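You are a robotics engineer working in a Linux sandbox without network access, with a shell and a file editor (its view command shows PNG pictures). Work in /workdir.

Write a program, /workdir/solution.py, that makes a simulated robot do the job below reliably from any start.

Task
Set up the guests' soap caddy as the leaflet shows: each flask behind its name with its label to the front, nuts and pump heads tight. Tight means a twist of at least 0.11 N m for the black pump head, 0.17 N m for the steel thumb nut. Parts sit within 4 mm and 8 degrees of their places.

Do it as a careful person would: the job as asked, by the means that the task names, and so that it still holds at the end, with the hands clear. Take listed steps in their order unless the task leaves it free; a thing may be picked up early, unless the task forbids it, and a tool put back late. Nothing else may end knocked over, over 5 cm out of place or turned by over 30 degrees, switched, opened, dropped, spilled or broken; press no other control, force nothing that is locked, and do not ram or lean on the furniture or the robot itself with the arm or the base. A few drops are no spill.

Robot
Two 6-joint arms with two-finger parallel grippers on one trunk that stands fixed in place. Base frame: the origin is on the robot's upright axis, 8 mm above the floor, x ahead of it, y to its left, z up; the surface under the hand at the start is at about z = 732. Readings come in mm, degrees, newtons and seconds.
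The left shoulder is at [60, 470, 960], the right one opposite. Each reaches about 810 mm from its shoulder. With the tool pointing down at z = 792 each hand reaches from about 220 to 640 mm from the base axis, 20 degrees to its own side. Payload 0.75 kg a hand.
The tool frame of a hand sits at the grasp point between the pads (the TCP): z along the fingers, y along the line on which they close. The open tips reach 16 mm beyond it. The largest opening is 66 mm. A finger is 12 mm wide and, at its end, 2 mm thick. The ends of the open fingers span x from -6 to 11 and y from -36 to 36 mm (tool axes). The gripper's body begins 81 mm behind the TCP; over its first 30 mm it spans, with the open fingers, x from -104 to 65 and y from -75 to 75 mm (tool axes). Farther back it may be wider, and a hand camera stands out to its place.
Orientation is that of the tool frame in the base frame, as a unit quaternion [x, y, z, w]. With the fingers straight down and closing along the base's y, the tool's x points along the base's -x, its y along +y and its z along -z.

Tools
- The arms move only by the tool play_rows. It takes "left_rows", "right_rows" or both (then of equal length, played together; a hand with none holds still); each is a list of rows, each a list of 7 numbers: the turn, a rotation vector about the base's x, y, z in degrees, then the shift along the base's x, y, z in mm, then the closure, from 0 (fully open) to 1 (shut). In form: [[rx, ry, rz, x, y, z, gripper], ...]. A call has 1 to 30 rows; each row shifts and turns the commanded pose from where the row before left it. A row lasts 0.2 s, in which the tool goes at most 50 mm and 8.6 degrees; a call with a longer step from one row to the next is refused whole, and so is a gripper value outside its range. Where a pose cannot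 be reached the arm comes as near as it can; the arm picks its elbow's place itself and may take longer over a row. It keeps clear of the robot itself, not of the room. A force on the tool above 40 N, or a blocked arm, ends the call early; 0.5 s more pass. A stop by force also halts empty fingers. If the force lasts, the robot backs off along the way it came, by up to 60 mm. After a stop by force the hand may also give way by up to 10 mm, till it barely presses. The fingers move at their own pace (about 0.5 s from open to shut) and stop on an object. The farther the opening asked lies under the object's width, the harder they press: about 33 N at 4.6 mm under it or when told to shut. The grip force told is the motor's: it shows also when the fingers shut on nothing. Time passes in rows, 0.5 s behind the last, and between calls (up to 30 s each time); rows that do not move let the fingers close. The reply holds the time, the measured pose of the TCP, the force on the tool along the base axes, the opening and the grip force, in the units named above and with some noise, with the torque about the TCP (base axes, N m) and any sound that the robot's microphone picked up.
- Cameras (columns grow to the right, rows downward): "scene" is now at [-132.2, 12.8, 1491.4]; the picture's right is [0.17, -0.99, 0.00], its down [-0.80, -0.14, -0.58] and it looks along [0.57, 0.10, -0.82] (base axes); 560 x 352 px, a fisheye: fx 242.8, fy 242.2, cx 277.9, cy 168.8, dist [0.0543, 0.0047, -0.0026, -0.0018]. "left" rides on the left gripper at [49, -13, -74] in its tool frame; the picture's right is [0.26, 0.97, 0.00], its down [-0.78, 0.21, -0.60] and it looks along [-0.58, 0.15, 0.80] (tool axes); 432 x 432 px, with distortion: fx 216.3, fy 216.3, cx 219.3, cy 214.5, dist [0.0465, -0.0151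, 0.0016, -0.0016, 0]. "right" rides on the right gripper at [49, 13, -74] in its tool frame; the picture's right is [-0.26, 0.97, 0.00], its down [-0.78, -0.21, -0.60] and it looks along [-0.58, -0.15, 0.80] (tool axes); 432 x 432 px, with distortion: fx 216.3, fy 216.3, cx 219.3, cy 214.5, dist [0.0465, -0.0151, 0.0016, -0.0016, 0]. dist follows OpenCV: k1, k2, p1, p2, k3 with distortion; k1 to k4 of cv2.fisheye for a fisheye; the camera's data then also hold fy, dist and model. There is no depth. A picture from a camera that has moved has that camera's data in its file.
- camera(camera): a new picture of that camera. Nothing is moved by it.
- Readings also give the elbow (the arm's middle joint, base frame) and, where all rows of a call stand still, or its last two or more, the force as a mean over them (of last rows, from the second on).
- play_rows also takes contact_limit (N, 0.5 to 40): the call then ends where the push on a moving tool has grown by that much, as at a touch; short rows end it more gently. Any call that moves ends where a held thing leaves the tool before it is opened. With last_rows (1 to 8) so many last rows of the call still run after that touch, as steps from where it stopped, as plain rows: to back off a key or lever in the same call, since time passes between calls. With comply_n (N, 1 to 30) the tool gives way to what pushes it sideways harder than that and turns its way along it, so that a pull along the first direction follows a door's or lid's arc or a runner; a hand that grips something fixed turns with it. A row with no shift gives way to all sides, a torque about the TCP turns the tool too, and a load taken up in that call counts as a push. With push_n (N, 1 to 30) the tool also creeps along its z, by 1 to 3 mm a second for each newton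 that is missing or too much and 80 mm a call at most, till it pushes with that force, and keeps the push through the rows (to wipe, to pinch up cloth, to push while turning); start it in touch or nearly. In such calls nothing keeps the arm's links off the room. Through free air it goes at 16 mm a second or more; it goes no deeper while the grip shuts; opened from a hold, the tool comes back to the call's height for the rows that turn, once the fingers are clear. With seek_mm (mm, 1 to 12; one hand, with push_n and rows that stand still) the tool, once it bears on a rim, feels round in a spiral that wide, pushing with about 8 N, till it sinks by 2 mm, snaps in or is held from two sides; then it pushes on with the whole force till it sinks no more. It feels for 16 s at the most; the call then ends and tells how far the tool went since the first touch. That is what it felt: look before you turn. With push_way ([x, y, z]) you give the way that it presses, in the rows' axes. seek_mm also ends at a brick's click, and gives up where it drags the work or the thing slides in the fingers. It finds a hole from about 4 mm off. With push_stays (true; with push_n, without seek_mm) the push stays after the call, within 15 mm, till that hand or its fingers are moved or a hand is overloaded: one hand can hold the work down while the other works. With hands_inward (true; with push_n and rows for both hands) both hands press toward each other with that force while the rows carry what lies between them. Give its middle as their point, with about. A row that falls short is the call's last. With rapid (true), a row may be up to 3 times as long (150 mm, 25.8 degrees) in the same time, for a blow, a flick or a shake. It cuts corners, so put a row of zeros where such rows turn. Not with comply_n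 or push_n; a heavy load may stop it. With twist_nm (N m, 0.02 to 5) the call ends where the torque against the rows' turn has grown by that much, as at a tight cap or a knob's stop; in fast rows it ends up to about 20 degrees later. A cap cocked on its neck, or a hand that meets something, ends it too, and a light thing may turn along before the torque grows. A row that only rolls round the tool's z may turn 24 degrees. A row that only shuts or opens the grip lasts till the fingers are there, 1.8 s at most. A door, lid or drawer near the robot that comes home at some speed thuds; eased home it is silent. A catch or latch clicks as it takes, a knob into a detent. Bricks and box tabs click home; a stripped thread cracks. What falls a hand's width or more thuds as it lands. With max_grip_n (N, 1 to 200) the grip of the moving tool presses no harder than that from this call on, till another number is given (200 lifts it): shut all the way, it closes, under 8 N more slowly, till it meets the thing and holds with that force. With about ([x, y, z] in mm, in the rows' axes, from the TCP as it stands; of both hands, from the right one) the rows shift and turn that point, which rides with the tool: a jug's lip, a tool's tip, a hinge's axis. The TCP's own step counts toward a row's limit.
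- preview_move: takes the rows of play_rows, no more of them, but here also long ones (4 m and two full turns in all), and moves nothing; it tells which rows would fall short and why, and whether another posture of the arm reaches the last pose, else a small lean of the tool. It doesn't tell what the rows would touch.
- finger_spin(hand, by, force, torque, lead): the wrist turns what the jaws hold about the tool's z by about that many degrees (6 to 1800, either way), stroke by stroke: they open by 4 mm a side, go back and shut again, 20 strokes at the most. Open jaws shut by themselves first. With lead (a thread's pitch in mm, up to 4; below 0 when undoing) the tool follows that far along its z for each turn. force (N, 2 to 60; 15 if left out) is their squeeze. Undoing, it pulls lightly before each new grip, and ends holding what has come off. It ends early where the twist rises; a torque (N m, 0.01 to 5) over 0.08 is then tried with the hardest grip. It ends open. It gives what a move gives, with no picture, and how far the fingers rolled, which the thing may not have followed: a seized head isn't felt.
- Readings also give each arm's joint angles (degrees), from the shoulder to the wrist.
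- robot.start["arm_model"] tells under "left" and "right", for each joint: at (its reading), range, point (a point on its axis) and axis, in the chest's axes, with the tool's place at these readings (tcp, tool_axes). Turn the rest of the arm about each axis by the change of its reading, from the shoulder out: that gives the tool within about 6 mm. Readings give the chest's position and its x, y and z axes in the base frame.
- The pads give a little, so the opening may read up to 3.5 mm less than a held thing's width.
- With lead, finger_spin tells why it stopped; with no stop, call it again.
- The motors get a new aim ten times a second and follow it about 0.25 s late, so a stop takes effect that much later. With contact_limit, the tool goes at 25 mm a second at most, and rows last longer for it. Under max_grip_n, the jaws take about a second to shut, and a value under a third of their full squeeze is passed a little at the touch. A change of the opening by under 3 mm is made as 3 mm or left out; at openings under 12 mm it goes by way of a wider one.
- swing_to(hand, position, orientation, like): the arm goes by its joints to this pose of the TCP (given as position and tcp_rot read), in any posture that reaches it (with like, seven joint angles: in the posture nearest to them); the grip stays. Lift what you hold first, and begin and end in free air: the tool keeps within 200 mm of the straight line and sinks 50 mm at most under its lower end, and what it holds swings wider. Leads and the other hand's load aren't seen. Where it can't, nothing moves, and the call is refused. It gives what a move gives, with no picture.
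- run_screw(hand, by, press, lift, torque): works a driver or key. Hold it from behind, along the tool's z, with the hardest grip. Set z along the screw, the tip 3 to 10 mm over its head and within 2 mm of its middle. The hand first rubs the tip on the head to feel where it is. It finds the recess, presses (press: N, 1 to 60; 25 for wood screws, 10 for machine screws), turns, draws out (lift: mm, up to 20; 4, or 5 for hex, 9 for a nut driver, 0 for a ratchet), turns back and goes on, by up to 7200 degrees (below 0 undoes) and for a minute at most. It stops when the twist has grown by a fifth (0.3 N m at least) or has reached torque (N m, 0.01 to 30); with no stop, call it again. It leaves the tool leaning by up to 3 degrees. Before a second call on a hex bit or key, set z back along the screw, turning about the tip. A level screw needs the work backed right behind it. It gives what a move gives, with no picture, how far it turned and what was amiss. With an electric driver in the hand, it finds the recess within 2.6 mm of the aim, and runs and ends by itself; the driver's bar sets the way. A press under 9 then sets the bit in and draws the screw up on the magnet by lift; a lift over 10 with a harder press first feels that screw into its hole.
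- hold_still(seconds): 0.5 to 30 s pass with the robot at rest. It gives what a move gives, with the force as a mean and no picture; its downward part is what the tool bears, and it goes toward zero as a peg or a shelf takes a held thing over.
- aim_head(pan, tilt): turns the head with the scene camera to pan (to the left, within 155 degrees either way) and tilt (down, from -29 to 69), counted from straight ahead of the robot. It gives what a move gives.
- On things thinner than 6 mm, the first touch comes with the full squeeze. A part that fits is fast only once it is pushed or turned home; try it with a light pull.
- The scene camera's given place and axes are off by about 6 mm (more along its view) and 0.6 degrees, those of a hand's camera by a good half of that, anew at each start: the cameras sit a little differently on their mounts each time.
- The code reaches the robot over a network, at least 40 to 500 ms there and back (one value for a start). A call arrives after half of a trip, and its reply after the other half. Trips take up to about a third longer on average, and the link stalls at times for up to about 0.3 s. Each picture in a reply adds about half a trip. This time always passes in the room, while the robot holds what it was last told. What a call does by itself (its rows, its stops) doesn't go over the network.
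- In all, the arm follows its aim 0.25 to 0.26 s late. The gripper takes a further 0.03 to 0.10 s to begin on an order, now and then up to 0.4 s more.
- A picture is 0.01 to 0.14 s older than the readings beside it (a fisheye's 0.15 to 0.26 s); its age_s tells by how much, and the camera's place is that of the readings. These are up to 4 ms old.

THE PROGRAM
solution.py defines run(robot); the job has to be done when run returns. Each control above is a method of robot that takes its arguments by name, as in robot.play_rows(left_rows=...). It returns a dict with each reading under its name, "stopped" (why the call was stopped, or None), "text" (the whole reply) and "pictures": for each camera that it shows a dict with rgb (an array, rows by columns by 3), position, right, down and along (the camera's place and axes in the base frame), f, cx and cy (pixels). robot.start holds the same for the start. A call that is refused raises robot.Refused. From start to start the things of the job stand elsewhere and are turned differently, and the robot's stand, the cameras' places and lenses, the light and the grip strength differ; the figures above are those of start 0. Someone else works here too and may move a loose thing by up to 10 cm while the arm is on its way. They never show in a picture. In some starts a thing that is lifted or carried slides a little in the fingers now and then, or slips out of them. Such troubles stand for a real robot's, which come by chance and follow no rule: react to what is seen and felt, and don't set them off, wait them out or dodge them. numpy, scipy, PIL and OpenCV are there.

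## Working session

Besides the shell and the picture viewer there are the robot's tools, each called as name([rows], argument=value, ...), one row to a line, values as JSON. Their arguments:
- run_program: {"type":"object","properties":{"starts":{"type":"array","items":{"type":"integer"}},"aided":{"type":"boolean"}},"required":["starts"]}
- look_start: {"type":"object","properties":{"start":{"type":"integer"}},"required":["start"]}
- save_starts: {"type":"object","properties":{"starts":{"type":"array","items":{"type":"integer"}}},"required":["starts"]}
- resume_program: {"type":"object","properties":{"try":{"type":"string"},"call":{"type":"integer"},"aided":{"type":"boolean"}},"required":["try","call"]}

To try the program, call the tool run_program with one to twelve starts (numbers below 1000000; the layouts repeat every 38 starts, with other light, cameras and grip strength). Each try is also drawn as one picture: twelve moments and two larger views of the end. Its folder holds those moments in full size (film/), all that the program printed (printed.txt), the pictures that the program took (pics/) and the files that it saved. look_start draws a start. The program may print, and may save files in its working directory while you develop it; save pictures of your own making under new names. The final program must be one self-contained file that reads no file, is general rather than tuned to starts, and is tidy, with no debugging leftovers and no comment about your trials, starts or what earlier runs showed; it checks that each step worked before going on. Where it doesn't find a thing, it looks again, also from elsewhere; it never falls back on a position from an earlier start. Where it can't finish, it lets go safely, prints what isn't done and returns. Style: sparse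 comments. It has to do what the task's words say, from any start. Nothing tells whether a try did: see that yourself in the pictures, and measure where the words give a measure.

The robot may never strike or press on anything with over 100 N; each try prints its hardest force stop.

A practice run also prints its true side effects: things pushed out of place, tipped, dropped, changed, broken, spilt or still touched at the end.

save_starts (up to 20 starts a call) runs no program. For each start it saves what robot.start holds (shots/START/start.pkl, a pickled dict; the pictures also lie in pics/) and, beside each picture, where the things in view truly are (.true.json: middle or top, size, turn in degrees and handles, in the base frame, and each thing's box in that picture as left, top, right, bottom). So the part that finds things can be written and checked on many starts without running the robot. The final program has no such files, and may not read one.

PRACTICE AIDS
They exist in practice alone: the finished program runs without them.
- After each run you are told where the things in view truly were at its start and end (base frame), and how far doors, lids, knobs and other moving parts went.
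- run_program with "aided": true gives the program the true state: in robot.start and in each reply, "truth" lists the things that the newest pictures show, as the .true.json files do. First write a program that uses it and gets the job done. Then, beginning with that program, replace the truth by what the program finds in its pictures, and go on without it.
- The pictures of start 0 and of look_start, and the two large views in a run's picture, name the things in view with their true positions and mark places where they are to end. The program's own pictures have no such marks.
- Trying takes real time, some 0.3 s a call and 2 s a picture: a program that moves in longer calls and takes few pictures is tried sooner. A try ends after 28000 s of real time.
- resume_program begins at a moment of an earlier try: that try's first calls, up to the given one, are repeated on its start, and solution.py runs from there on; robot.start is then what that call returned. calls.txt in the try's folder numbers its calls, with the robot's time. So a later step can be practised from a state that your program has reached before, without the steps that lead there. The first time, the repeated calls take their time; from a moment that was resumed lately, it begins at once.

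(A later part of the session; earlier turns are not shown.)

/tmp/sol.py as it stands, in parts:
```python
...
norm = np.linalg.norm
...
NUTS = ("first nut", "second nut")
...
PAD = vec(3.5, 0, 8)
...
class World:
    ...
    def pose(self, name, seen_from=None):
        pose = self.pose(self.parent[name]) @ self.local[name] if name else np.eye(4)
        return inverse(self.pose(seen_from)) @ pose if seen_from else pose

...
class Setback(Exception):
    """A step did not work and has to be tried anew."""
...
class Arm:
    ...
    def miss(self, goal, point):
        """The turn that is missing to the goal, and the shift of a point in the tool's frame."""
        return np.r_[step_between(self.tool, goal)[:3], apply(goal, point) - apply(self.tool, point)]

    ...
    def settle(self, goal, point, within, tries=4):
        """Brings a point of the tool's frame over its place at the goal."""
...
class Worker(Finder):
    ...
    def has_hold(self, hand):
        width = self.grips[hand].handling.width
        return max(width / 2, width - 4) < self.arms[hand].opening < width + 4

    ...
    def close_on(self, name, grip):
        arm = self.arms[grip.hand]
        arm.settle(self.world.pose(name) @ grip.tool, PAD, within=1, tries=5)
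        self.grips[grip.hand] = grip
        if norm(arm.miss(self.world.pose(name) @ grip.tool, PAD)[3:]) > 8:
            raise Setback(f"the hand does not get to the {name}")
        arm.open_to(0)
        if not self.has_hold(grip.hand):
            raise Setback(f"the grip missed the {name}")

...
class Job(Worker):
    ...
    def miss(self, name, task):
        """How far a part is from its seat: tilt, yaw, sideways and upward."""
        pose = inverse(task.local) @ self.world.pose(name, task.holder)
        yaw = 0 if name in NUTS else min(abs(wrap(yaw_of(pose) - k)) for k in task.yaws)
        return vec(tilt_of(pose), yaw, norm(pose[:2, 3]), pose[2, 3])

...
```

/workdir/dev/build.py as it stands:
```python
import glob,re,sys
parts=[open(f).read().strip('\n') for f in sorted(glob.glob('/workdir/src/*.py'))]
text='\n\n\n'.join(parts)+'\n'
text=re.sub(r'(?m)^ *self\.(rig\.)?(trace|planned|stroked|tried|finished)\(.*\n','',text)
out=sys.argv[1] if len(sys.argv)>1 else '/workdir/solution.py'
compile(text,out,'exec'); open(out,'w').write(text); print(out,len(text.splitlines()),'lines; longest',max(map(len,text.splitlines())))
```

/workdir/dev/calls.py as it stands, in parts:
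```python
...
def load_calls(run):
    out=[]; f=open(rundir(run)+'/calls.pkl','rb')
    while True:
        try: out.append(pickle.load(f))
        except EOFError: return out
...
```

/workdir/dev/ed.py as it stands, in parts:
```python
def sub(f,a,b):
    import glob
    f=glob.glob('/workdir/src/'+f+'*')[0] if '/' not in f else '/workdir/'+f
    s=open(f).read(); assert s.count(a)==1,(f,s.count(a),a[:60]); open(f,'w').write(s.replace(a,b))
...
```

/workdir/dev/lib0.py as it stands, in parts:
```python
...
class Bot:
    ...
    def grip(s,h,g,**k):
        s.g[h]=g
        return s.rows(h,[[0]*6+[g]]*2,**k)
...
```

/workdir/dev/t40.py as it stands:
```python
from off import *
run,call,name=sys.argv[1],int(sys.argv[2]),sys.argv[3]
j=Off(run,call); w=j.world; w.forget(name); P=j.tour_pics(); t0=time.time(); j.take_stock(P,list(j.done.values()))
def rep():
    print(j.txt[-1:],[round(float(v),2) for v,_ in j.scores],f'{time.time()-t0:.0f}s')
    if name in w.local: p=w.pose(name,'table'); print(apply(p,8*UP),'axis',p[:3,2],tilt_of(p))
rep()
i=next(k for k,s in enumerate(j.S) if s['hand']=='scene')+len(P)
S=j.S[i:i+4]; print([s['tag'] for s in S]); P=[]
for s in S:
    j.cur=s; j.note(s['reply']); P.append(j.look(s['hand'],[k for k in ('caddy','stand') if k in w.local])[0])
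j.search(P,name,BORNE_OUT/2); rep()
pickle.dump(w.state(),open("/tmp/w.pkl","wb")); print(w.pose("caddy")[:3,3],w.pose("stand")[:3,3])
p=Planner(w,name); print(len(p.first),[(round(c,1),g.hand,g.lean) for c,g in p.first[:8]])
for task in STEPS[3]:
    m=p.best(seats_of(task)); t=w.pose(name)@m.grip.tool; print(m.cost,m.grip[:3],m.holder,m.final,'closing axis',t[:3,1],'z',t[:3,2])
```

```bash
cd /workdir && cat src/50_arms.py src/60_finder.py
```

```text
# ---------------------------------------------------------------- moving an arm

TOUCH = 9  # An upward force in N that the joints' friction does not reach.


class Setback(Exception):
    """A step did not work and has to be tried anew."""


def lead_for(hand, joints, way):
    """How far each joint's command has to lead it, against friction and weight, to move it this way."""
    frames = arm_frames(hand, joints)
    load = (frames[4][:2, 3] + frames[6][:2, 3]) / 2
    friction = vec(0.13, 0.47 + 0.00165 * norm(load - frames[0][:2, 3]), 0.3, 0.15, 0.22, 0.1)
    return friction * (np.sign(way) - vec(0, 1, 1, 0, 0, 0))


class Arm:
    def __init__(self, rig, hand):
        self.rig, self.world, self.hand = rig, rig.world, hand
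        self.lead, self.closure = lead_for(hand, self.joints, 0), 0.0

    @property
    def tool(self):
        return self.world.pose(self.hand)

    @property
    def opening(self):
        return self.rig.readings[self.hand + "_grip_width"]

    @property
    def squeeze(self):
        return self.rig.readings[self.hand + "_grip_force"]

    @property
    def twist(self):
        return self.rig.readings[self.hand + "_torque"][2]

    @property
    def pressure(self):
        return self.rig.readings[self.hand + "_wrist_force"][2]

    @property
    def joints(self):
        return joints_for(self.hand, self.world.reading[self.hand])

    def play(self, steps, **options):
        rows = [[*map(float, step), self.closure] for step in steps]
        for first in range(0, len(rows), 30):
            stopped = self.rig.call("play_rows", **{self.hand + "_rows": rows[first:first + 30]}, **options)
            if stopped:
                self.lead = np.zeros(6)
                return stopped
        return None

    def open_to(self, opening, **options):
        self.closure = float(np.clip(1 - opening / FULL_OPENING, 0, 1))
        self.play(np.zeros((3, 6)), **options)

    def drive(self, targets, pace=30.0, care=0.9, touching=False, **options):
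        """Moves through joint angles, leading each joint by its friction. Tells why it stopped early."""
        joints, lead, steps = self.joints, self.lead, []

        def advance(start, change, stride):
            step = step_between(*[arm_frames(self.hand, k)[-1] for k in (start, start + change)])
            count = int(max(norm(step[3:]) / stride, norm(step[:3]) / min(8, stride / 2))) + 1
            steps.extend([step / count] * count)

        for target in targets:
            if target[2] < min(JOINT_LOW[2] - 12, joints[2]):
                raise Setback(f"the {self.hand} hand cannot reach so far")
            change = wrap(target - joints)
            slack = (lead_for(self.hand, target, change) - lead) * care * (np.abs(change) > 0.02)
            early = slack * (np.abs(slack).max() > 0.45 and not touching)
            if early.any():
                advance(joints + lead, early, 35)
            advance(joints + lead + early, change + slack - early, pace)
            joints, lead = joints + change, lead + slack
        stopped = self.play(steps + [np.zeros(6)] * 2, **options)
        if not stopped:
            short = wrap(joints - self.joints)
            self.lead = lead + short
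            if not touching:
                moved = ((change - short) * np.sign(change) > 0.05) & (np.abs(change) > 0.02)
                low, high, moving = (lead_for(self.hand, joints, way) for way in (-1, 1, change))
                self.lead = np.where(moved, moving, np.clip(self.lead, low, high))
        return stopped

    def follow(self, path, **options):
        return self.drive([self.world.joints_at(self.hand, tool) for tool in path], **options)

    def miss(self, goal, point):
        """The turn that is missing to the goal, and the shift of a point in the tool's frame."""
        return np.r_[step_between(self.tool, goal)[:3], apply(goal, point) - apply(self.tool, point)]

    def trim(self, goal, point, sink=0.0, **options):
        """A fine move of a point toward the upright through its goal. The shoulder sticks most, so it only sinks."""
        weights, joints, step = vec(0.5, 0.5, 2, 3, 3, 0.1 + bool(sink)), self.joints, self.miss(goal, point)
        gain = np.linalg.solve(twists(apply(self.tool, point)), joint_twists(arm_frames(self.hand, joints)))
        solver = np.linalg.pinv(gain * vec(1, bool(sink), 0, 1, 1, 1) * weights[:, None], 1e-4) * weights
        return self.drive([joints + solver @ np.r_[0.85 * step[:5], -sink]], care=0.8, **options)

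    def lower(self, goal, point, entry, until):
        """Sinks a point toward its goal in short steps, each aimed anew. Tells whether it got low enough."""
        heights, waits = [-self.miss(goal, point)[5]], 0
        while len(heights) < 25 and heights[-1] > until:
            steps = 3 if heights[-1] < entry + 4 else 7
            if self.pressure > TOUCH or len(heights) > steps and heights[-1 - steps] - heights[-1] < 2:
                self.lead[1] += 0.3 * (1 if self.pressure > TOUCH else steps)
                break
            aiming = waits < 3 and entry + 1.5 < heights[-1] < entry + 7 and norm(self.miss(goal, point)[2:5]) > 0.9
            stopped = self.trim(goal, point, 0 if aiming else 2.7)
            if stopped:
                raise Setback(stopped)
            if aiming:
                heights, waits = [], waits + 1
            heights.append(-self.miss(goal, point)[5])
            self.rig.tried("step", self.miss(goal, point))
        return heights[-1] <= until

    def seat(self, goal, point):
        """Takes a point that is past the entry down to the bottom, and wiggles it where it sticks."""
        for k in range(14):
            height = -self.miss(goal, point)[5]
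            if height < 5:
                self.follow([raised(goal, -2)], pace=6, care=0.7, touching=True)
                return
            if self.pressure > TOUCH:
                self.trim(shift(apply(spin(137.5 * k), (3, 0, 0))) @ goal, point, touching=True)
            else:
                self.follow([raised(goal, max(height - 8, 2))], pace=6, care=0.7)
            self.rig.tried("step", np.r_[self.miss(goal, point), self.pressure])
        self.relax()

    def relax(self):
        """Stops pressing."""
        joints = self.joints
        lead = np.clip(self.lead, lead_for(self.hand, joints, -1), lead_for(self.hand, joints, 1))
        lead = (lead + lead_for(self.hand, joints, 0)) / 2
        step, self.lead = step_between(*[arm_frames(self.hand, joints + k)[-1] for k in (self.lead, lead)]), lead
        self.play([step / 3] * 3)

    def settle(self, goal, point, within, tries=4):
        """Brings a point of the tool's frame over its place at the goal."""
        for _ in range(tries):
            miss = self.miss(goal, point)
            if norm(miss[3:]) > 3 or norm(miss[:2]) > 1.2:
                stopped = self.follow([goal], care=0.85)
            elif norm(miss[2:5]) > within:
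                stopped = self.trim(goal, point)
            else:
                return
            if stopped:
                raise Setback(stopped)
            if self.pressure > TOUCH:
                goal = raised(goal, max(2 - self.miss(goal, point)[5], 0))
                self.follow([goal], care=0.85)


GOOD_FIT = 0.38


def support(match):
    return (match.score - GOOD_FIT) * match.length ** 0.5


def fits(name, match):
    """Whether a match shows the thing; None if it is out of view. A nut's lower edges fade into its shadow."""
    return bool(match.score > GOOD_FIT - 0.08 * (name in NUTS)) if match.length > 20 else None


def play_of(name):
    """A nut is too light to swing between the pads, and too small for a picture to tell its tilt."""
    return np.repeat([0.3 if name in NUTS else 1, 1], 3)


def park_pose(hand):
    return shift(270, 410 * SIDE[hand], 1090) @ DOWNWARD


def other(hand):
    return HANDS[hand == "left"]


class Rig:
    """The robot, its latest readings and what is known of the world."""

    def __init__(self, robot):
        self.robot, self.world, self.readings, self.mounts = robot, World(), {}, dict(CAMERA_MOUNT)
        self.note(robot.start)
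        self.arms = {hand: Arm(self, hand) for hand in HANDS}

    def note(self, readings):
        self.readings = readings
        for hand in HANDS:
            turned = Rotation.from_quat(readings[hand + "_tcp_rot"]).as_rotvec(degrees=True)
            self.world.read(hand, shift(readings[hand + "_position"]) @ turn(turned))

    def call(self, control, **arguments):
        self.note(getattr(self.robot, control)(**arguments))
        return self.readings["stopped"]

    def snap(self, camera):
        return Picture(camera, self.robot.camera(camera=camera)["pictures"][camera], self.readings)

    def load(self, hand):
        return next(iter(self.world.children(hand)), None)

    def travel(self, hand, goal):
        world, arm, partner, load = self.world, self.arms[hand], self.arms[other(hand)], self.load(hand)
        if norm(step_between(arm.tool, goal)) < 12:
            return
        room = Room(world, [load], [arm_points(partner.hand, partner.tool, partner.opening)])
        bulk = Bulk(arm.opening, apply(world.local[load], CORNERS[load]) if load else None)
        way = route(world, room, bulk, hand, goal)
        if way is None:
            raise Setback(f"no clear way for the {hand} hand")
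        stopped = arm.drive(way, pace=25 if load else 35)
        if stopped:
            raise Setback(stopped)

    def park(self, *hands):
        for hand in hands:
            if norm(step_between(self.arms[hand].tool, park_pose(hand))) > 40:
                self.travel(hand, park_pose(hand))

    def vantages(self, hand, points, subject=None):
        """Poses of a free hand from which its camera sees the points, with costs and directions of view."""
        world, partner, middle = self.world, self.arms[other(hand)], np.mean(points, axis=0)
        room = Room(world, more=[arm_points(partner.hand, raised(partner.tool, k), FULL_OPENING) for k in (0, -50)])
        bulk, bodies = bulk_for(FULL_OPENING), self.bodies(hand, subject)[bool(subject):]
        leans, distances = (0, 20, 35, 50, 62), (130, 170, 220, 280, 360)
        for turned, lean, distance in itertools.product(range(-120, 121, 20), leans, distances):
            bearing = heading(middle - SHOULDER[hand]) + turned
            tool = shift(middle) @ leaning(bearing, lean) @ shift(0.2 * distance - 32, 0, -distance)
            cost = world.strain(hand, tool)
            if cost < 1.5 and room.gaps(bulk, tool).min() > 30 and abs(backed(tool, HAND_LENGTH)[1, 3]) < 640:
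                eye = apply(tool, CAMERA_MOUNT[hand][:3, 3])
                hidden = cast(bodies, eye, unit(points - eye))[0] < norm(points - eye, axis=1) - 10
                cost += 4 * hidden.mean() + distance / 120 + abs(lean - 45) / 50 + (turned / 90) ** 2
                yield cost, hand, tool, unit(middle - eye)

    def bodies(self, camera, *first):
        names = sorted(self.world.things(), key=lambda name: name not in first)
        bodies = [(SHAPES[name], self.world.pose(name)) for name in names] + [(PLATFORM, np.eye(4))]
        for hand, arm in self.arms.items():
            if hand != camera:
                frames = arm_frames(hand, joints_for(hand, arm.tool))
                bodies += finger_bodies(arm.tool, arm.opening)
                bodies += [(HAND, arm.tool), (LINK, frames[1]), (LINK, frames[2])]
        return bodies

    def picture(self, camera):
        picture = self.snap(camera)
        if camera in HANDS:
            self.align(picture)
            picture.cover(finger_bodies(self.world.pose(camera), self.arms[camera].opening), 3)
        else:
            self.world.place("scene camera", picture.pose, (0.6, 0.6, 0.6, 5, 5, 8))
        return picture

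    def align(self, picture):
        if picture.camera in HANDS:
            self.world.read(picture.camera, picture.given_pose @ inverse(self.mounts[picture.camera]))
        picture.pose = self.world.pose(picture.camera + " camera")

    def recalled(self, pictures):
        """Goes through earlier pictures, with the arms in the filter put where they were for each."""
        latest = self.readings
        for picture in pictures:
            self.note(picture.readings)
            self.align(picture)
            yield picture
        self.note(latest)

    def gauge_camera(self, hand):
        """Finds a hand camera's place on its mount from the fingers in its picture."""
        world, name = self.world, hand + " camera"
        picture = self.snap(hand)
        self.mounts[hand] = world.local[name] = inverse(world.reading[hand]) @ picture.given_pose
        picture.pose, tool = world.pose(name), world.pose(hand)
        match = Match(picture, finger_bodies(tool, self.arms[hand].opening), tool, world.doubt(hand, name, tool), 2)
        if match.score > 0.3:
            world.correct(world.relative_gain(hand, name, tool), match.information, match.evidence)
        return match.score > 0.3

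    def match(self, picture, name, *borne):
        camera, pose = picture.camera + " camera", self.world.pose(name)
        picture.pose, doubt = self.world.pose(camera), self.world.doubt(name, camera, pose)
        bodies = self.bodies(picture.camera, name, *borne)
        match = Match(picture, bodies, pose, doubt, 1 + len(borne))
        if name == "dish" and self.world.parent[name] == "caddy":
            match.score *= gleam(picture, bodies[1:], match.pose)
        return match

    def accept(self, picture, name, match, weight=1):
        camera = picture.camera + " camera"
        gain = self.world.relative_gain(name, camera, self.world.pose(name))
        self.world.correct(gain, weight * match.information, weight * match.evidence)
        picture.pose = self.world.pose(camera)

    def match_leniently(self, picture, name, *borne):
        """Allows for a slip or a nudge if that makes a thing fit much better."""
        world, match = self.world, self.match(picture, name, *borne)
        if match.length > 20 and match.score < 0.6 and world.parent[name] in ("table", "rest", *HANDS):
            covariance = world.covariance.copy()
            slip = (2, 7, 1, 2, 0.3, 1.5) if name in ("dish", "plate") else vec(2, 9, 2, 5, 0.3, 6) * play_of(name)
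            world.loosen(name, slip if world.parent[name] in HANDS else (0, 0, 4, 7, 7, 0))
            second = self.match(picture, name, *borne)
            if second.score > max(match.score + 0.15, 0.45) and second.length > 0.7 * match.length:
                return second
            world.covariance = covariance
        return match

    def fit(self, picture, name, lenient=True):
        """Corrects a thing's pose by the picture."""
        match = (self.match_leniently if lenient else self.match)(picture, name)
        if fits(name, match):
            self.accept(picture, name, match)
            if name in FLASKS and self.world.parent.get("plate") != "caddy":
                self.world.note_label(name, label_signs(picture, self.bodies(picture.camera, name), name))
        return match

    def look(self, camera, names):
        """Takes a picture, finds the caddy as a whole, since any touch may drag it, and then fits each thing."""
        picture, matches = self.picture(camera), {}
        if "caddy" in self.world.local:
            whole = matches["whole"] = self.match_leniently(picture, *self.world.family("caddy"))
            if fits("caddy", whole):
                self.accept(picture, "caddy", whole, 0.05)
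        return picture, matches | {name: self.fit(picture, name, lenient=name != "caddy") for name in names}
# ---------------------------------------------------------------- finding the things

BORNE_OUT = 0.09
# How well the pictures of the whole table have to show a fallen part to warrant a closer look.
FROM_AFAR = {"nut": 0.14, "pump": 0.03}
# Where a hand takes its pictures of the table: x, y toward its own side, yaw outward and lean.
TOUR = [(430, 400, -70, 0), (380, 170, -20, 0), (280, 110, -10, -8), (380, 130, 55, 0)]
SEARCH_ORDER = ("caddy", *FLASKS, "plate", "dish", "leaflet", "stand", *PUMPS, *NUTS)


def attitudes(name):
    """Groups of ways in which a thing may rest over the table, the likelier first."""
    if name in PUMPS:
        return [LYING["pump"]]
    if name in FLASKS:
        return [[np.eye(4)], LYING["flask"][:1]]
    return [[np.eye(4)] + [shift(0, 0, REST_TOP)] * (name == "plate")]


def perches(name):
    """The holes and seats in which a part may sit."""
    seats = [(task.holder, task.local) for step in STEPS for task in step if name in task.parts]
    return [("stand", shift(x, 0, STAND_TOP)) for x in SLOTS if name in PUMPS] + seats


class Finder(Rig):
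    def __init__(self, robot):
        super().__init__(robot)
        self.handled = set()

    def views(self, pictures, tint):
        return [(picture, depth_map(picture, self.bodies(picture.camera), tint)) for picture in self.recalled(pictures)]

    def weigh(self, pictures, name):
        """Fits a thing to earlier pictures, the most telling first, and tells how strongly they bear it out."""
        matches = [self.match(picture, name) for picture in self.recalled(pictures)]
        order = ranked((-support(match), picture) for match, picture in zip(matches, pictures) if match.length > 20)
        if order and order[0][0] < 0:
            matches = [self.fit(picture, name, lenient=False) for picture in self.recalled(k for _, k in order)]
        return sum(map(support, matches)) / (sum(match.length ** 0.5 for match in matches) + 8)

    def choose(self, pictures, name, holder, guesses, doubt, least=BORNE_OUT):
        """Settles on the pose that the pictures bear out best, if they bear one out."""
        world = self.world
        world.forget(name)
        before = world.state()

        def trial(local):
            world.suppose(name, local, doubt, holder)
            result = (self.weigh(pictures, name), world.local[name], world.state())
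            self.tried(name, result[0])
            world.restore(before)
            return result

        results = sorted(map(trial, guesses), key=lambda result: -result[0])
        results += [trial(local) for score, local, _ in results[:2] if score > max(results[0][0] - 0.05, 0)]
        score, _, state = max(results, key=lambda result: result[0], default=(0, None, None))
        # Any two long edges look somewhat like the dish.
        found = score > least * ({"table": 2, "caddy": 1.6}.get(holder, 1) if name == "dish" else 1)
        if found:
            world.restore(state)
        return found

    def search(self, pictures, name, least=BORNE_OUT):
        """A bare stud looks somewhat like a nut, so a weak match there counts only if the table shows none."""
        return (self.search_perches(pictures, name, 2 * BORNE_OUT if name in NUTS else BORNE_OUT)
                or self.search_table(pictures, name, least)
                or name in NUTS and self.search_perches(pictures, name, BORNE_OUT))

    def search_perches(self, pictures, name, least):
        world = self.world
        world.forget(name)
        for holder, local in perches(name):
            guesses = [local @ spin(yaw) for yaw in range(0, 360, 60 if name in PUMPS else 360)]
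            doubt = (1, 1, 20 if name in PUMPS else 2, 1.5, 1.5, 0.5 if holder == "stand" else 3)
            if (holder in world.local and (holder == "stand" or name in self.handled)
                    and vacant(world, world.pose(holder) @ local)
                    and self.choose(pictures, name, holder, guesses, doubt, least)):
                return True
        return False

    def search_table(self, pictures, name, least):
        world = self.world
        world.forget(name)
        # The hands' cameras are known well enough for a search only after they have seen something.
        views = self.views(pictures if world.things() else pictures[:1], tint_of(name))
        for group in attitudes(name):
            table, lying = world.pose("table"), tilt_of(group[0]) > 5
            doubt = (6, 6, 10, 5, 5, 4) if lying else (0, 0, 10 if name in FLASKS else 3, 5, 5, 0.1)
            found = [(score, local) for attitude in group
                     for score, local in likely_poses(views, table[2, 3], world.table_edge, name, attitude, 5)
                     if vacant(world, table @ local, "rest")]
            guesses = [local for score, local in found if score > (0.4 if lying else 0.7) * max(k for k, _ in found)]
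            if name in self.handled.intersection(NUTS):
                guesses, doubt = [local @ k for local in guesses[:3] for k in TUMBLED_NUT], (0, 0, 12, 4, 4, 0.1)
            if not world.things():
                doubt = (0, 0, 4, 25, 15, 0.1)
            if self.choose(pictures, name, "table", guesses, doubt, least):
                if name in PUMPS:
                    rolled = [world.local[name] @ spin(k) for k in range(0, 360, 45)]
                    self.choose(pictures, name, "table", rolled, doubt, least)
                elif name in self.handled & {"dish", "plate"}:
                    level = shift(*world.local[name][:2, 3], 0) @ spin(yaw_of(world.local[name]))
                    guesses = [world.local[name]] + [level @ k for k in PROPPED]
                    self.choose(pictures, name, "table", guesses, (3, 3, 2, 3, 3, 3))
                elif name == "plate" and "rest" not in world.local and world.local[name][2, 3] > REST_TOP / 2:
                    world.place("rest", shift(0, 0, -REST_TOP), (0.1, 0.1, 1, 2, 2, 0.1), name)
                    world.attach("rest", "table")
                return name in world.local
        return False

    def tour(self, offset):
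        """Pictures of the whole table."""
        self.park(*HANDS)
        pictures = [self.picture("scene")]
        for hand, side in SIDE.items():
            if not self.load(hand):
                self.arms[hand].open_to(FULL_OPENING)
            for x, y, yaw, lean in TOUR:
                view = shift(x - offset, (y + offset) * side, 1070) @ leaning((yaw - offset / 2) * side, lean)
                self.travel(hand, self.world.within_reach(hand, view))
                pictures.append(self.picture(hand))
            self.park(hand)
            pictures.append(self.picture(hand))
        return pictures

    def take_stock(self, pictures, trusted=()):
        """Checks the known things against the pictures and searches them for the others."""
        world = self.world
        for name in SEARCH_ORDER:
            if name in world.local and name not in trusted:
                world.loosen(name, (0, 0, 2, 3, 3, 0))
                before = world.state()
                if self.weigh(pictures, name) < (0 if world.children(name) else BORNE_OUT):
                    world.restore(before)
                    world.forget(name)
        for name in SEARCH_ORDER:
            if name in ("caddy", "plate") and not self.handled:
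                world.table_edge = table_edge(self.views(pictures, "bare"), world.pose("table")[2, 3])
            if name not in world.local:
                self.search(pictures, name, FROM_AFAR.get(kind(name), BORNE_OUT) if name in self.handled else BORNE_OUT)

    def close_ups(self, points, count, subject=None):
        """Pictures of the points from several sides."""
        self.park(*HANDS)
        options, pictures = [view for hand in HANDS for view in self.vantages(hand, points, subject)], []
        while options and len(pictures) < count:
            _, hand, tool, way = ranked(options)[0]
            self.park(other(hand))
            self.arms[hand].open_to(FULL_OPENING)
            self.travel(hand, tool)
            pictures.append(self.look(hand, [name for name in ("caddy", "stand") if name in self.world.local])[0])
            options = [view for view in options if view[3] @ way < 0.82]
        return pictures

    def find_nozzle(self, picture, pump):
        """Corrects a pump's yaw if its nozzle is plainly elsewhere. Tells whether it was."""
        solids, others, doubt = SHAPES[pump], self.bodies(picture.camera, pump)[1:], vec(0.2, 0.2, 6, 0.5, 0.5, 0.5)
        poses = [self.world.pose(pump) @ spin(yaw) for yaw in range(0, 360, 20)]
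        matches = (Match(picture, [(solids[4:6], k), (solids[:4], k)] + others, k, np.diag(doubt ** 2)) for k in poses)
        if support(next(matches)) > -0.3 or support(best := max(matches, key=support)) < 1.8:
            return False
        self.world.local[pump] = self.world.local[pump] @ spin(yaw_of(inverse(poses[0]) @ best.pose))
        return True

    def find_ends(self, picture, name, match):
        """Corrects the place of a long part if it is plainly elsewhere along its length. Tells whether it was."""
        others, doubt = self.bodies(picture.camera, name)[1:], np.diag(vec(0.3, 0.3, 1.5, 8, 3, 0.5) ** 2)
        poses = [self.world.pose(name) @ shift(x, 0, 0) for x in range(-100, 101, 20) if match.score < 0.7]
        best = max([match] + [Match(picture, [(SHAPES[name], k)] + others, k, doubt) for k in poses], key=support)
        if support(best) < support(match) + 2.5 or best.score < match.score + 0.1:
            return False
        self.world.local[name] = self.world.local[name] @ inverse(self.world.pose(name)) @ best.pose
        return True

    def find_label(self, flask):
        """Looks at a flask from the side until only one of its faces can have the label."""
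        for _ in range(3):
            signs, options = self.world.labels.get(flask, np.zeros(4)), []
            faces = np.nonzero(signs > signs[0] - 0.6)[0]
            for face, hand in itertools.product(faces, HANDS) if len(faces) > 1 else ():
                pose = self.world.pose(flask) @ spin(90 * face)
                views = self.vantages(hand, apply(pose, box(11, (-23,), (55, 72, 90))), flask)
                options += [view for view in views if view[3] @ pose[:3, 1] > 0.33]
            if not options:
                return len(faces) == 1
            _, hand, tool, _ = ranked(options)[0]
            self.park(other(hand))
            self.travel(hand, tool)
            self.look(hand, ["caddy", flask])
        return False
```

```bash
cd /workdir && ls runs | tail -14; cat runs/074_start1000/printed.txt; sed -n 250,268p src/70_skills.py; cat dev/calls.py | head -60; grep -n "left the tool" runs/074_start1000/calls.txt | head
```

```text
072_start451
073_start451
074_start1000
074_start1001
074_start1002
074_start1003
074_start1004
074_start1005
074_start1006
074_start1007
074_start1008
074_start1009
074_start1010
074_start1011
Setback at the drip dish: the dish has been moved along its length
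Setback at the left thumb nut: stopped in row 1 (left hand): the held thing left the tool; the commanded pose is now the measured one
Setback at the left thumb nut: stopped in row 3 (left hand): the held thing left the tool; the commanded pose is now the measured one
Setback at the left thumb nut: stopped in row 1 (left hand): the held thing left the tool; the commanded pose is now the measured one
Setback at the pump head on the teal flask: the third pump has slid too far in the fingers
Setback at the pump head on the pink flask: the tube of the second pump does not enter the neck
The caddy is set up.
                                     pace=5 if firmly else 30, twist_nm=thread.firm if firmly else thread.snug)
        twist = arm.twist
        if firmly and name in NUTS and not stopped:
            # The pads slip on a snug nut; a quick roll of the wrist draws it up further than a slow one.
            stopped = arm.play([np.r_[23 * world.reading[hand][:3, 2], 0, 0, 0]], rapid=True)
            turned, twist = turned + 23, (twist + arm.twist) / 2
        self.turned[task.title] += turned
        self.stroked(name, task, hand, angle, firmly, turned, stopped, twist)
        sunk = thread.pitch * min(self.turned[task.title], thread.angle) / 360
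        yaw = yaw_of(world.local[name]) - turned * (name in PUMPS) * (0.5 if firmly else 1)
        doubt = (0.2, 0.2, 0.1 if name in NUTS else 7 if stopped or firmly else 3, 0.5, 0.5, 0.4)
        world.place(name, task.local @ shift(0, 0, -sunk) @ spin(yaw), doubt, task.holder)
        if name in PUMPS:
            world.loosen(task.holder, (0.1, 0.1, 0.5, 0.3, 0.3, 0))
        world.loosen("caddy", (0, 0, 0.2, 0.5, 0.5, 0))
        if stopped and "torque" not in stopped:
            raise Setback(stopped)
        if firmly:
            return bool(stopped) or name in NUTS and twist > np.clip(0.0037 * arm.squeeze, 0.08, 0.105)
from core import *
def load_calls(run):
    out=[]; f=open(rundir(run)+'/calls.pkl','rb')
    while True:
        try: out.append(pickle.load(f))
        except EOFError: return out
if __name__=='__main__':
    a,b=int(sys.argv[2]),int(sys.argv[3])
    for n,c,k,r,P in load_calls(sys.argv[1]):
        if a<=n<=b:
            h='left' if 'left_rows' in k or k.get('hand')=='left' else 'right'
            rows=np.array(k.get(h+'_rows',[[0]*7]))
            print(n,h[0],len(rows),rows[:,:6].sum(0),round(rows[-1,6],2),{x:y for x,y in k.items() if 'rows' not in x},'P',apply(P[h],PAD),'w',r[h+'_grip_width'],'F',r[h+'_wrist_force'],'T',r[h+'_torque'][2],(r['stopped'] or '')[:50])
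```

```bash
cd /workdir && ls runs/074_start1000; wc -l runs/074_start1000/calls.txt; grep -n "rapid" runs/074_start1000/calls.txt | head -5 | cut -c1-300; grep -n -i "stopped" runs/074_start1000/calls.txt | cut -c1-250 | head -40
```

```text
calls.txt
film
film.png
pics
printed.txt
solution.py
2109 runs/074_start1000/calls.txt
```

```bash
cd /workdir && cat src/47_plans.py | sed -n 1,110p; grep -n "def best_stroke" -A32 src/47_plans.py; grep -n "THREADS\|HANDLING" -A6 src/25_parts.py | head -60
```

```text
# ---------------------------------------------------------------- choosing grips

# width: between the pads; opening: of the jaws around it; tips: height of the fingertips on the part.
# Heights over its seat: lift, from where it comes straight down; entry, where it can catch; inside, just past that.
Handling = namedtuple("Handling", "width opening tips lift entry inside", defaults=(0, 0, 0))
HANDLING = {"dish": Handling(1.5, 17.5, 4.8, 26, 5.5, 2.2), "flask": Handling(23, 43, 126.5, 56, 34.5, 29),
            "plate": Handling(42, 53, -3, 40, 21, 11.5), "nut": Handling(23, 37, 4.5, 25, 3, 1.5),
            "pump": Handling(31.5, 44, 4.5, 118, 8, 4), "pump's top": Handling(21, 34, 38.5),
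            "pump's tube": Handling(3.5, 22, -35), "plate's holes": Handling(37, 56, 0)}
Grip = namedtuple("Grip", "hand handling lean tool")
# aside: the displacements that take the part out from under something before it is lifted.
Move = namedtuple("Move", "cost grip holder local final aside",
                  defaults=(BLOCKED, None, None, None, False, [np.eye(4)]))
LEANS = (0, 10, 20, 30, 38, 45, 52, -10, -20, -30, -38)
FLAT_LEANS = (60, 70, 80, 90, 105, 120, 135, -50, -65, -80, -95, -115)
UPTURNED_LEANS = (160, 180, -135, -142)
APPROACH = 56
NOZZLE = np.linspace((0, -12, 43), (0, -28, 40), 6)
bulk_for = functools.cache(Bulk)


def kind(name):
    return name.split()[-1]


def lift_from(holder, name):
    return 28 if holder in ("table", "rest") else HANDLING[kind(name)].lift


def backed(tool, distance):
    return tool @ shift(0, 0, -distance)


def hold_at(point, bearing, lean):
    """A tool pose whose lowest fingertip corner is level with the point."""
    rise = max((16 - PAD[2]) * np.cos(lean * RAD) + 5.5 * abs(np.sin(lean * RAD)), 5.5)
    return shift(point + rise * UP) @ leaning(bearing, lean) @ shift(-PAD)


def holds(part):
    """Tool poses in the part's frame, with their leans, extra costs and the piece that is gripped."""
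    tips = HANDLING[part].tips
    if part == "dish":
        for x, y, higher, bearing, lean in itertools.product((-35, 0, 35), (-17.3, 17.3), (0, 2.7), (0, 180), LEANS):
            yield hold_at(vec(x, y, tips + higher), bearing, lean), lean, abs(x) / 15 + higher / 2, part
    elif part == "plate":
        for x, aslant, bearing, lean in itertools.product((-20, 0, 20), (-20, -14, -8, 0, 8, 14, 20), (0, 180), LEANS):
            slanted = shift(x, 0, 3) @ turn(aslant, 0, 0) @ shift(0, 0, -3 - 0.27 * abs(aslant))
            yield slanted @ hold_at(tips * UP, bearing, lean), lean, abs(x) / 5 + abs(aslant) / 6, part
            if not aslant:
                yield hold_at(vec(x, 0, 2.8), bearing, lean), lean, abs(x) / 5 + 4, part
        for x, height, bearing, lean in itertools.product((-31, 31), (-1, 2.8), (90, 270), range(-30, 31, 10)):
            yield hold_at(vec(x, 0, height), bearing, lean), lean, 2 + height / 2 + abs(lean) / 15, "plate's holes"
    else:
        leans, top, tube = LEANS + FLAT_LEANS + UPTURNED_LEANS * (part == "nut"), "pump's top", "pump's tube"
        for bearing, lean in itertools.product(range(0, 360, 15), leans):
            yield hold_at(tips * UP * (part != "nut" or abs(lean) < 110), bearing, lean), lean, (lean < 0) / 2, part
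            if part == "pump":
                yield hold_at(HANDLING[top].tips * UP, bearing, lean), lean, (lean < 0) / 2 + 1, top
            for lower in (0, 30) if part == "pump" and abs(lean) > 75 else ():
                yield hold_at((HANDLING[tube].tips - lower) * UP, bearing, lean), lean, 3 + lower / 30, tube


def tipped(seat, grip, offset):
    """The dish over its seat with one corner low, the one across from the fingers and away from the shoulder."""
    corner = -np.sign(vec(apply(inverse(seat), SHOULDER[grip.hand])[0], grip.tool[1, 3], 0))
    return shift(offset * corner + 5 * UP) @ turn(-10 * corner[1], 3 * corner[0], 0)


def overhang(grip):
    """How far the fingertips reach below the upright part."""
    return max(-apply(grip.tool, box((-2, 9), grip.handling.width / 2, (16,)))[:, 2].min(), 0)


def nozzle_gap(tool, opening):
    """Between a pump's nozzle and the fingers of a tool that is given in the pump's frame."""
    fingers = bulk_for(opening).planes[len(HAND):]
    return (fingers[..., :3] @ apply(inverse(tool), NOZZLE).T + fingers[..., 3:]).max(1).min() - 3


@functools.cache
def ways_to_hold(name):
    """Grips with their costs."""
    found = []
    for tool, lean, cost, piece in holds(kind(name)):
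        handling = HANDLING[piece]
        planes, own = bulk_for(handling.opening).planes, apply(inverse(tool), POINTS[name][::3])
        if name in FLASKS + PUMPS and (planes[..., :3] @ own.T + planes[..., 3:]).max(1).min() < 1:
            continue
        if name in PUMPS:
            gap = min(nozzle_gap(backed(tool, k), handling.opening) for k in (0, 15, 30, 45))
            if gap < 3.5 or nozzle_gap(tool, handling.width) < 1.5:
                continue
            cost += max(9 - gap, 0) / 8
        cost += (lean / 40) ** 2 if lean in LEANS else 2.2 + abs(lean) / 40
        found += [(cost, Grip(hand, handling, lean, tool)) for hand in HANDS]
    return found


def ranked(options):
    return sorted((option for option in options if option[0] < BLOCKED), key=lambda option: option[0])


def some(options, count):
    """The best of the ranked options and a sample of the rest."""
    return options[:count] + options[count::len(options) // count + 1]


def vacant(world, pose, but=None):
    return all(norm(world.pose(name)[:3, 3] - pose[:3, 3]) > 20 for name in world.things() if name != but)
271:def best_stroke(world, name, options, wanted):
272-    """Of the grips with costs, the one that turns the part best clockwise, and how far it can."""
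273-    room, pose, known = Room(world, [name]), world.pose(name), {}
274-
275-    def possible(grip, angle):
276-        tool = spin(-angle) @ grip.tool
277-        key = (*grip[:3], round(heading(tool[:3, 1]) / 7.5) % 48)
278-        if key not in known:
279-            tools = [backed(pose @ tool, k) for k in (0, APPROACH / 2, APPROACH)]
280-            known[key] = (all(world.strain(grip.hand, at) < 0.9 for at in tools[::2])
281-                          and all(room.crowding(bulk_for(grip.handling.opening), at) < 1.5 for at in tools))
282-        return known[key]
283-
284-    strokes = []
285-    for cost, grip in options:
286-        angle = next((k for k in np.arange(0, 250, 7.5) if not possible(grip, k)), 250) - 7.5
287-        strokes.append(((min(angle, wanted) + angle / 1000) / (1.5 + cost), grip, min(angle, wanted)))
288-    return max(strokes, key=lambda stroke: stroke[0])[1:]
14:THREADS = {"nut": Thread(143, 1, 2180, 0.1, 0.25), "pump": Thread(134, 3, 720, 0.12, 0.2)}
15-
16-# The leaflet's steps; within a step the order is free. yaws: the ways in which a part may face.
17-Task = namedtuple("Task", "title parts holder local yaws")
18-STEPS = [[Task("drip dish", ["dish"], "caddy", shift(0, -31.1, FLOOR), (0, 180))],
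19-         [Task(flask, [flask], "caddy", shift(x, ROW, FLOOR), (0,)) for flask, x in zip(FLASKS, SLOTS)],
20-         [Task("lock plate", ["plate"], "caddy", shift(0, ROW, POST_TOP), (0, 180))],
21:         [Task(side + " thumb nut", NUTS, "caddy", shift(x, ROW, THREADS["nut"].start), range(0, 360, 30))
22-          for side, x in zip(HANDS, POSTS)],
23:         [Task("pump head on the " + flask, PUMPS, flask, shift(0, 0, THREADS["pump"].start), (0,))
24-          for flask in FLASKS]]
25-
26-
27-def caddy_solids():
28-    def walls(outer, inner, height):
29-        return Solid(box(*outer, (1, height)), holes=[Solid(box(*inner, (1, height)))], top="black top")
```

```bash
cd /workdir; sed -n 1,5p runs/074_start1000/calls.txt | cut -c1-250; sed -n 1000,1010p runs/074_start1000/calls.txt | cut -c1-250; for s in $(seq 1000 1011); do echo $s $(wc -l < runs/074_start$s/calls.txt) $(tail -1 runs/074_start$s/calls.txt | cut -c1-60); done; ls runs | grep 463
```

```text
1 1.6 s play_rows
2 6.3 s play_rows
3 7.6 s play_rows
4 11.1 s play_rows
5 12.4 s aim_head
1000 1911.7 s play_rows
1001 1916.1 s play_rows
1002 1917.0 s play_rows
1003 1919.1 s play_rows
1004 1921.4 s play_rows
1005 1921.6 s camera
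1006 1923.3 s play_rows
1007 1924.7 s play_rows
1008 1926.2 s play_rows
1009 1930.9 s play_rows
1010 1931.8 s play_rows
1000 2109 2109 3863.1 s play_rows
1001 1376 1376 2536.1 s play_rows
1002 1239 1239 2232.6 s play_rows
1003 1284 1284 2461.6 s play_rows
1004 1324 1324 2734.4 s play_rows
1005 1187 1187 2221.5 s play_rows
1006 918 918 2035.7 s play_rows
1007 1323 1323 2295.1 s play_rows
1008 1524 1524 2808.4 s play_rows
1009 1322 1322 2388.8 s play_rows
1010 1466 1466 2563.2 s play_rows
1011 1113 1113 2147.9 s play_rows
071_start463
```

```bash
cd /workdir/dev && grep -n "Setback" ../runs/071_start463/printed.txt | cut -c1-200; python3 - <<'E'
from core import *
from calls import load_calls
c=load_calls('071_start463')
for n,cc,k,r,P in c:
    if r.get('stopped') and 'left the tool' in r['stopped']: print(n, r['stopped'][:70])
E
```

```text
995 stopped in row 1 (left hand): the held thing left the tool; the comman
996 stopped in row 1 (left hand): the held thing left the tool; the comman
```

```bash
cd /workdir/dev && python3 calls.py 071_start463 965 1010 | cut -c1-230
```

```text
965 l 3 [ 0.2  0.7 -0.5 -2.6 -0.5 -1.2] 0.44 {} P [580.4  52.7 892.2] w 36.5 F [-9.5, 9.1, -0.1] T 0.0 
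966 l 3 [ 0.2  0.3  0.   1.1  2.6 -0.6] 0.44 {} P [579.6  53.3 891.6] w 36.5 F [-10.6, 10.3, -1.9] T -0.04 
967 l 3 [0. 0. 0. 0. 0. 0.] 1.0 {} P [580.   54.1 891.5] w 23.2 F [-9.9, 10.1, 0.5] T -0.01 
968 l 11 [ -1.8  -2.6 -14.1   1.7  -1.4  31. ] 1.0 {'twist_nm': 0.25} P [580.6  53.9 891.4] w 22.8 F [10.5, -8.9, -0.6] T 0.14 
969 l 1 [  9.3  -5.2 -20.4   0.    0.    0. ] 1.0 {'rapid': True} P [581.1  53.1 892.1] w 23.6 F [4.9, -5.4, -2.8] T 0.11 
970 l 3 [0. 0. 0. 0. 0. 0.] 0.44 {} P [580.8  53.4 893.6] w 36.5 F [6.8, -6.3, -2.3] T 0.02 
971 l 10 [ -6.3   7.8  34.5  -1.6   0.5 -30.4] 0.44 {} P [581.2  54.6 892.7] w 36.5 F [-11.3, 10.1, -1.5] T -0.08 
973 l 3 [-0.1  0.3 -0.1 -2.  -1.5 -0.5] 0.44 {} P [579.4  52.7 892.3] w 36.5 F [-3.4, 4.4, -0.1] T 0.03 
974 l 3 [0. 0. 0. 0. 0. 0.] 1.0 {} P [579.9  54.  892.1] w 23.2 F [-4.8, 5.3, 1.3] T -0.05 
975 l 11 [ -1.8  -2.6 -13.8   3.2   1.2  31.3] 1.0 {'twist_nm': 0.25} P [580.2  54.1 891.8] w 22.8 F [13.7, -10.8, -1.2] T 0.18 
976 l 1 [  9.5  -5.2 -20.3   0.    0.    0. ] 1.0 {'rapid': True} P [579.5  54.7 893.5] w 23.6 F [-2.2, 1.3, -9.0] T 0.05 
977 l 3 [0. 0. 0. 0. 0. 0.] 0.44 {} P [579.9  55.6 893.9] w 37.2 F [4.9, -3.2, -1.8] T 0.01 
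978 l 10 [ -6.7   7.1  34.7  -1.   -1.1 -30.8] 0.44 {} P [581.   53.5 893. ] w 37.2 F [-11.4, 11.9, -0.3] T -0.04 
980 l 3 [-0.1  0.8 -0.7 -0.2  1.3 -1.3] 0.44 {} P [580.2  52.4 892.1] w 37.2 F [-12.5, 10.1, -1.6] T -0.04 
981 l 3 [ 0.   0.3 -0.1 -0.4  0.8 -0.6] 0.44 {} P [578.9  53.9 887.4] w 37.2 F [5.0, -4.6, 2.7] T 0.05 
982 l 4 [-2.2 -2.9 -0.3  0.4 -2.8 32.3] 0.44 {} P [579.6  52.6 894.6] w 37.2 F [10.3, -10.1, 0.3] T 0.04 
983 l 3 [0. 0. 0. 0. 0. 0.] 1.0 {} P [580.5  53.6 894.8] w 22.8 F [11.4, -10.7, -0.6] T 0.03 
984 l 8 [  0.2  -0.5 -13.9   1.4   1.7   0.1] 1.0 {'twist_nm': 0.25} P [580.7  53.9 894.8] w 22.8 F [13.1, -12.2, -0.3] T 0.12 
985 l 1 [  9.6  -5.7 -20.1   0.    0.    0. ] 1.0 {'rapid': True} P [580.4  53.4 895.1] w 23.2 F [2.2, -3.5, -1.3] T 0.09 
986 l 3 [0. 0. 0. 0. 0. 0.] 0.44 {} P [581.1  54.5 895.3] w 37.2 F [5.7, -4.3, -1.4] T 0.02 
987 l 10 [ -6.2   8.7  34.6  -2.2  -0.2 -32. ] 0.44 {} P [580.1  53.1 890.2] w 37.2 F [-9.3, 9.2, -0.2] T -0.06 
989 l 4 [-1.9 -2.3 -0.2  0.4 -0.8 30.5] 0.44 {} P [581.2  52.3 893.5] w 37.2 F [9.1, -8.0, -1.4] T -0.01 
990 l 3 [ 0.8  0.5 -0.2 -1.8  1.7 -1.2] 0.44 {} P [579.1  54.4 894.6] w 37.2 F [7.2, -5.7, -1.0] T -0.06 
991 l 3 [-0.7 -0.3 -0.2  0.8 -2.2  0.8] 0.44 {} P [578.9  53.3 896. ] w 37.2 F [-0.8, 1.7, -2.8] T -0.01 
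992 l 3 [-0.  -0.4  0.4  1.3  0.6  0.7] 0.44 {} P [579.8  52.7 896.5] w 37.2 F [12.9, -11.6, -0.4] T 0.04 
993 l 3 [0. 0. 0. 0. 0. 0.] 1.0 {} P [580.2  53.6 896.5] w 22.4 F [-1.2, 1.1, 0.0] T -0.06 
994 l 8 [ -0.2  -0.8 -13.9   0.4   2.    8. ] 1.0 {'twist_nm': 0.25} P [578.9  54.3 897.7] w 22.4 F [10.8, -9.3, 0.7] T 0.16 
995 l 1 [  9.6  -5.5 -20.2   0.    0.    0. ] 1.0 {'rapid': True} P [580.1  53.5 904.7] w 0.0 F [-1.0, 1.9, -0.8] T -0.02 stopped in row 1 (left hand): the held thing left 
996 l 3 [-0.6 -0.7 -0.   0.8 -0.7  9.7] 1.0 {} P [580.2  54.  905.2] w 0.0 F [0.8, -0.5, 0.3] T -0.02 stopped in row 1 (left hand): the held thing left 
997 l 3 [0. 0. 0. 0. 0. 0.] 0.44 {} P [581.8  55.5 903.6] w 36.9 F [7.9, -6.6, 0.7] T 0.03 
998 l 8 [ -1.7  -2.1  -0.1 -25.9  15.2  79.7] 0.44 {} P [557.4  65.4 969.2] w 36.9 F [7.4, -6.3, -0.2] T 0.0 
999 r 3 [-0.1  0.1  0.   1.7  0.4 -0.6] 0.0 {} P [ 265.4 -410.9 1085.9] w 65.7 F [-2.0, -0.5, -0.2] T 0.0 
1000 l 19 [   3.9   34.4   49.2 -289.3  341.6   86.1] 0.44 {} P [ 266.6  410.3 1087.4] w 36.9 F [5.1, -2.3, 2.3] T 0.0 
1002 l 3 [0. 0. 0. 0. 0. 0.] 0.0 {} P [ 266.1  410.7 1087.4] w 66.1 F [3.8, -1.2, 2.6] T 0.03 
1003 l 12 [  0.5  -0.3 -55.3 197.8 -42.2 -26.2] 0.0 {} P [ 459.8  371.  1055.8] w 66.1 F [-8.2, 2.0, -3.5] T 0.0 
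1005 l 11 [   1.3    0.9   49.4  -55.2 -226.3    5.8] 0.0 {} P [ 410.1  142.  1060. ] w 66.1 F [-8.3, 8.4, -5.9] T 0.01 
1007 l 9 [  -1.6    7.3   10.1 -107.7  -54.8   18.9] 0.0 {} P [ 300.4   79.4 1069.7] w 66.1 F [6.5, -7.6, 2.6] T 0.03 
1009 l 15 [  6.6  -5.9  65.2 100.9  26.7 -24.6] 0.0 {} P [ 399.9  108.  1056.9] w 66.1 F [-7.9, 7.9, -4.5] T -0.04 
```

```bash
cd /workdir/dev && cat ed.py | head -30 && python3 - <<'E'
from ed import *
sub('70', '''        arm = self.arms[grip.hand]
        arm.settle(self.world.pose(name) @ grip.tool, PAD, within=1, tries=5)
        self.grips[grip.hand] = grip
        if norm(arm.miss(self.world.pose(name) @ grip.tool, PAD)[3:]) > 8:
''', '''        arm, goal = self.arms[grip.hand], self.world.pose(name) @ grip.tool
        arm.settle(goal, PAD, within=1, tries=5)
        if name in NUTS and norm(arm.miss(goal, PAD)[3:]) > 3.5:
            arm.settle(goal, PAD, within=2, tries=3)
        self.grips[grip.hand] = grip
        if norm(arm.miss(goal, PAD)[3:]) > 8:
''')
sub('70', '''        if stopped and "torque" not in stopped:
            raise Setback(stopped)
''', '''        if firmly and name in NUTS and not self.has_hold(hand):
            return False
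        if stopped and "torque" not in stopped:
            raise Setback(stopped)
''')
E
python3 build.py /tmp/sol.py; timeout 500 python3 t40.py 071_start451 278 "second nut" | tail -12 | cut -c1-200
```

```text
def sub(f,a,b):
    import glob
    f=glob.glob('/workdir/src/'+f+'*')[0] if '/' not in f else '/workdir/'+f
    s=open(f).read(); assert s.count(a)==1,(f,s.count(a),a[:60]); open(f,'w').write(s.replace(a,b))
def swap(f,a,b,new):
    """replace from a up to (not including) b"""
    import glob
    f=glob.glob('/workdir/src/'+f+'*')[0] if '/' not in f else '/workdir/'+f
    s=open(f).read(); i=s.index(a); j=s.index(b,i+1) if b else len(s); open(f,'w').write(s[:i]+new+s[j:])
/tmp/sol.py 2336 lines; longest 120
['nu 33/-6'] [-0.06, -0.07, 0.27, 0.13, 0.09, 0.02, 0.03, 0.07, -0.05, -0.0, 0.08, 0.1, 0.0, 0.1, 0.24, 0.31, 0.33, 0.3, 0.22, 0.15, 0.33, 0.32] 7s
[ 428.9 -176.6   10.6] axis [-0.6  0.3  0.7] 44.99936001540887
['[309] right stand', '[312] right stand', '[315] right stand', '[319] left stand']
['nu 18/0'] [0.0, -0.11, 0.01, 0.0, 0.03, 0.02, -0.01, 0.0, -0.01, 0.04, -0.01, 0.02, -0.13, -0.08, 0.06, 0.18, 0.12, 0.14, 0.11, -0.1, 0.14, 0.14] 11s
[ 430.6 -175.9   10.6] axis [-0.6  0.3  0.7] 45.000669155438956
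[396.6  -0.1 735.7] [ 443.5 -324.3  735.8]
17 [(np.float64(2.0), 'right', 10), (np.float64(2.7), 'right', 0), (np.float64(2.8), 'right', 10), (np.float64(3.2), 'right', 0), (np.float64(3.3), 'right', 10), (np.float64(3.9), 'right', 10), (np.fl
6.683250066464514 ('right', Handling(width=23, opening=37, tips=4.5, lift=25, entry=3, inside=1.5), 10) table False closing axis [ 0.4  0.9 -0. ] z [ 0.7 -0.3 -0.6]
2.0232024992195266 ('right', Handling(width=23, opening=37, tips=4.5, lift=25, entry=3, inside=1.5), 10) caddy True closing axis [ 0.4  0.9 -0. ] z [ 0.7 -0.3 -0.6]
```

```bash
cd /workdir && python3 dev/build.py && rm -rf src_075 && cp -r src src_075 && python3 -c "import solution; print('ok')" && python3 -m pyflakes solution.py 2>&1 | head
```

```text
/workdir/solution.py 2336 lines; longest 120
ok
python3.13: No module named pyflakes
```

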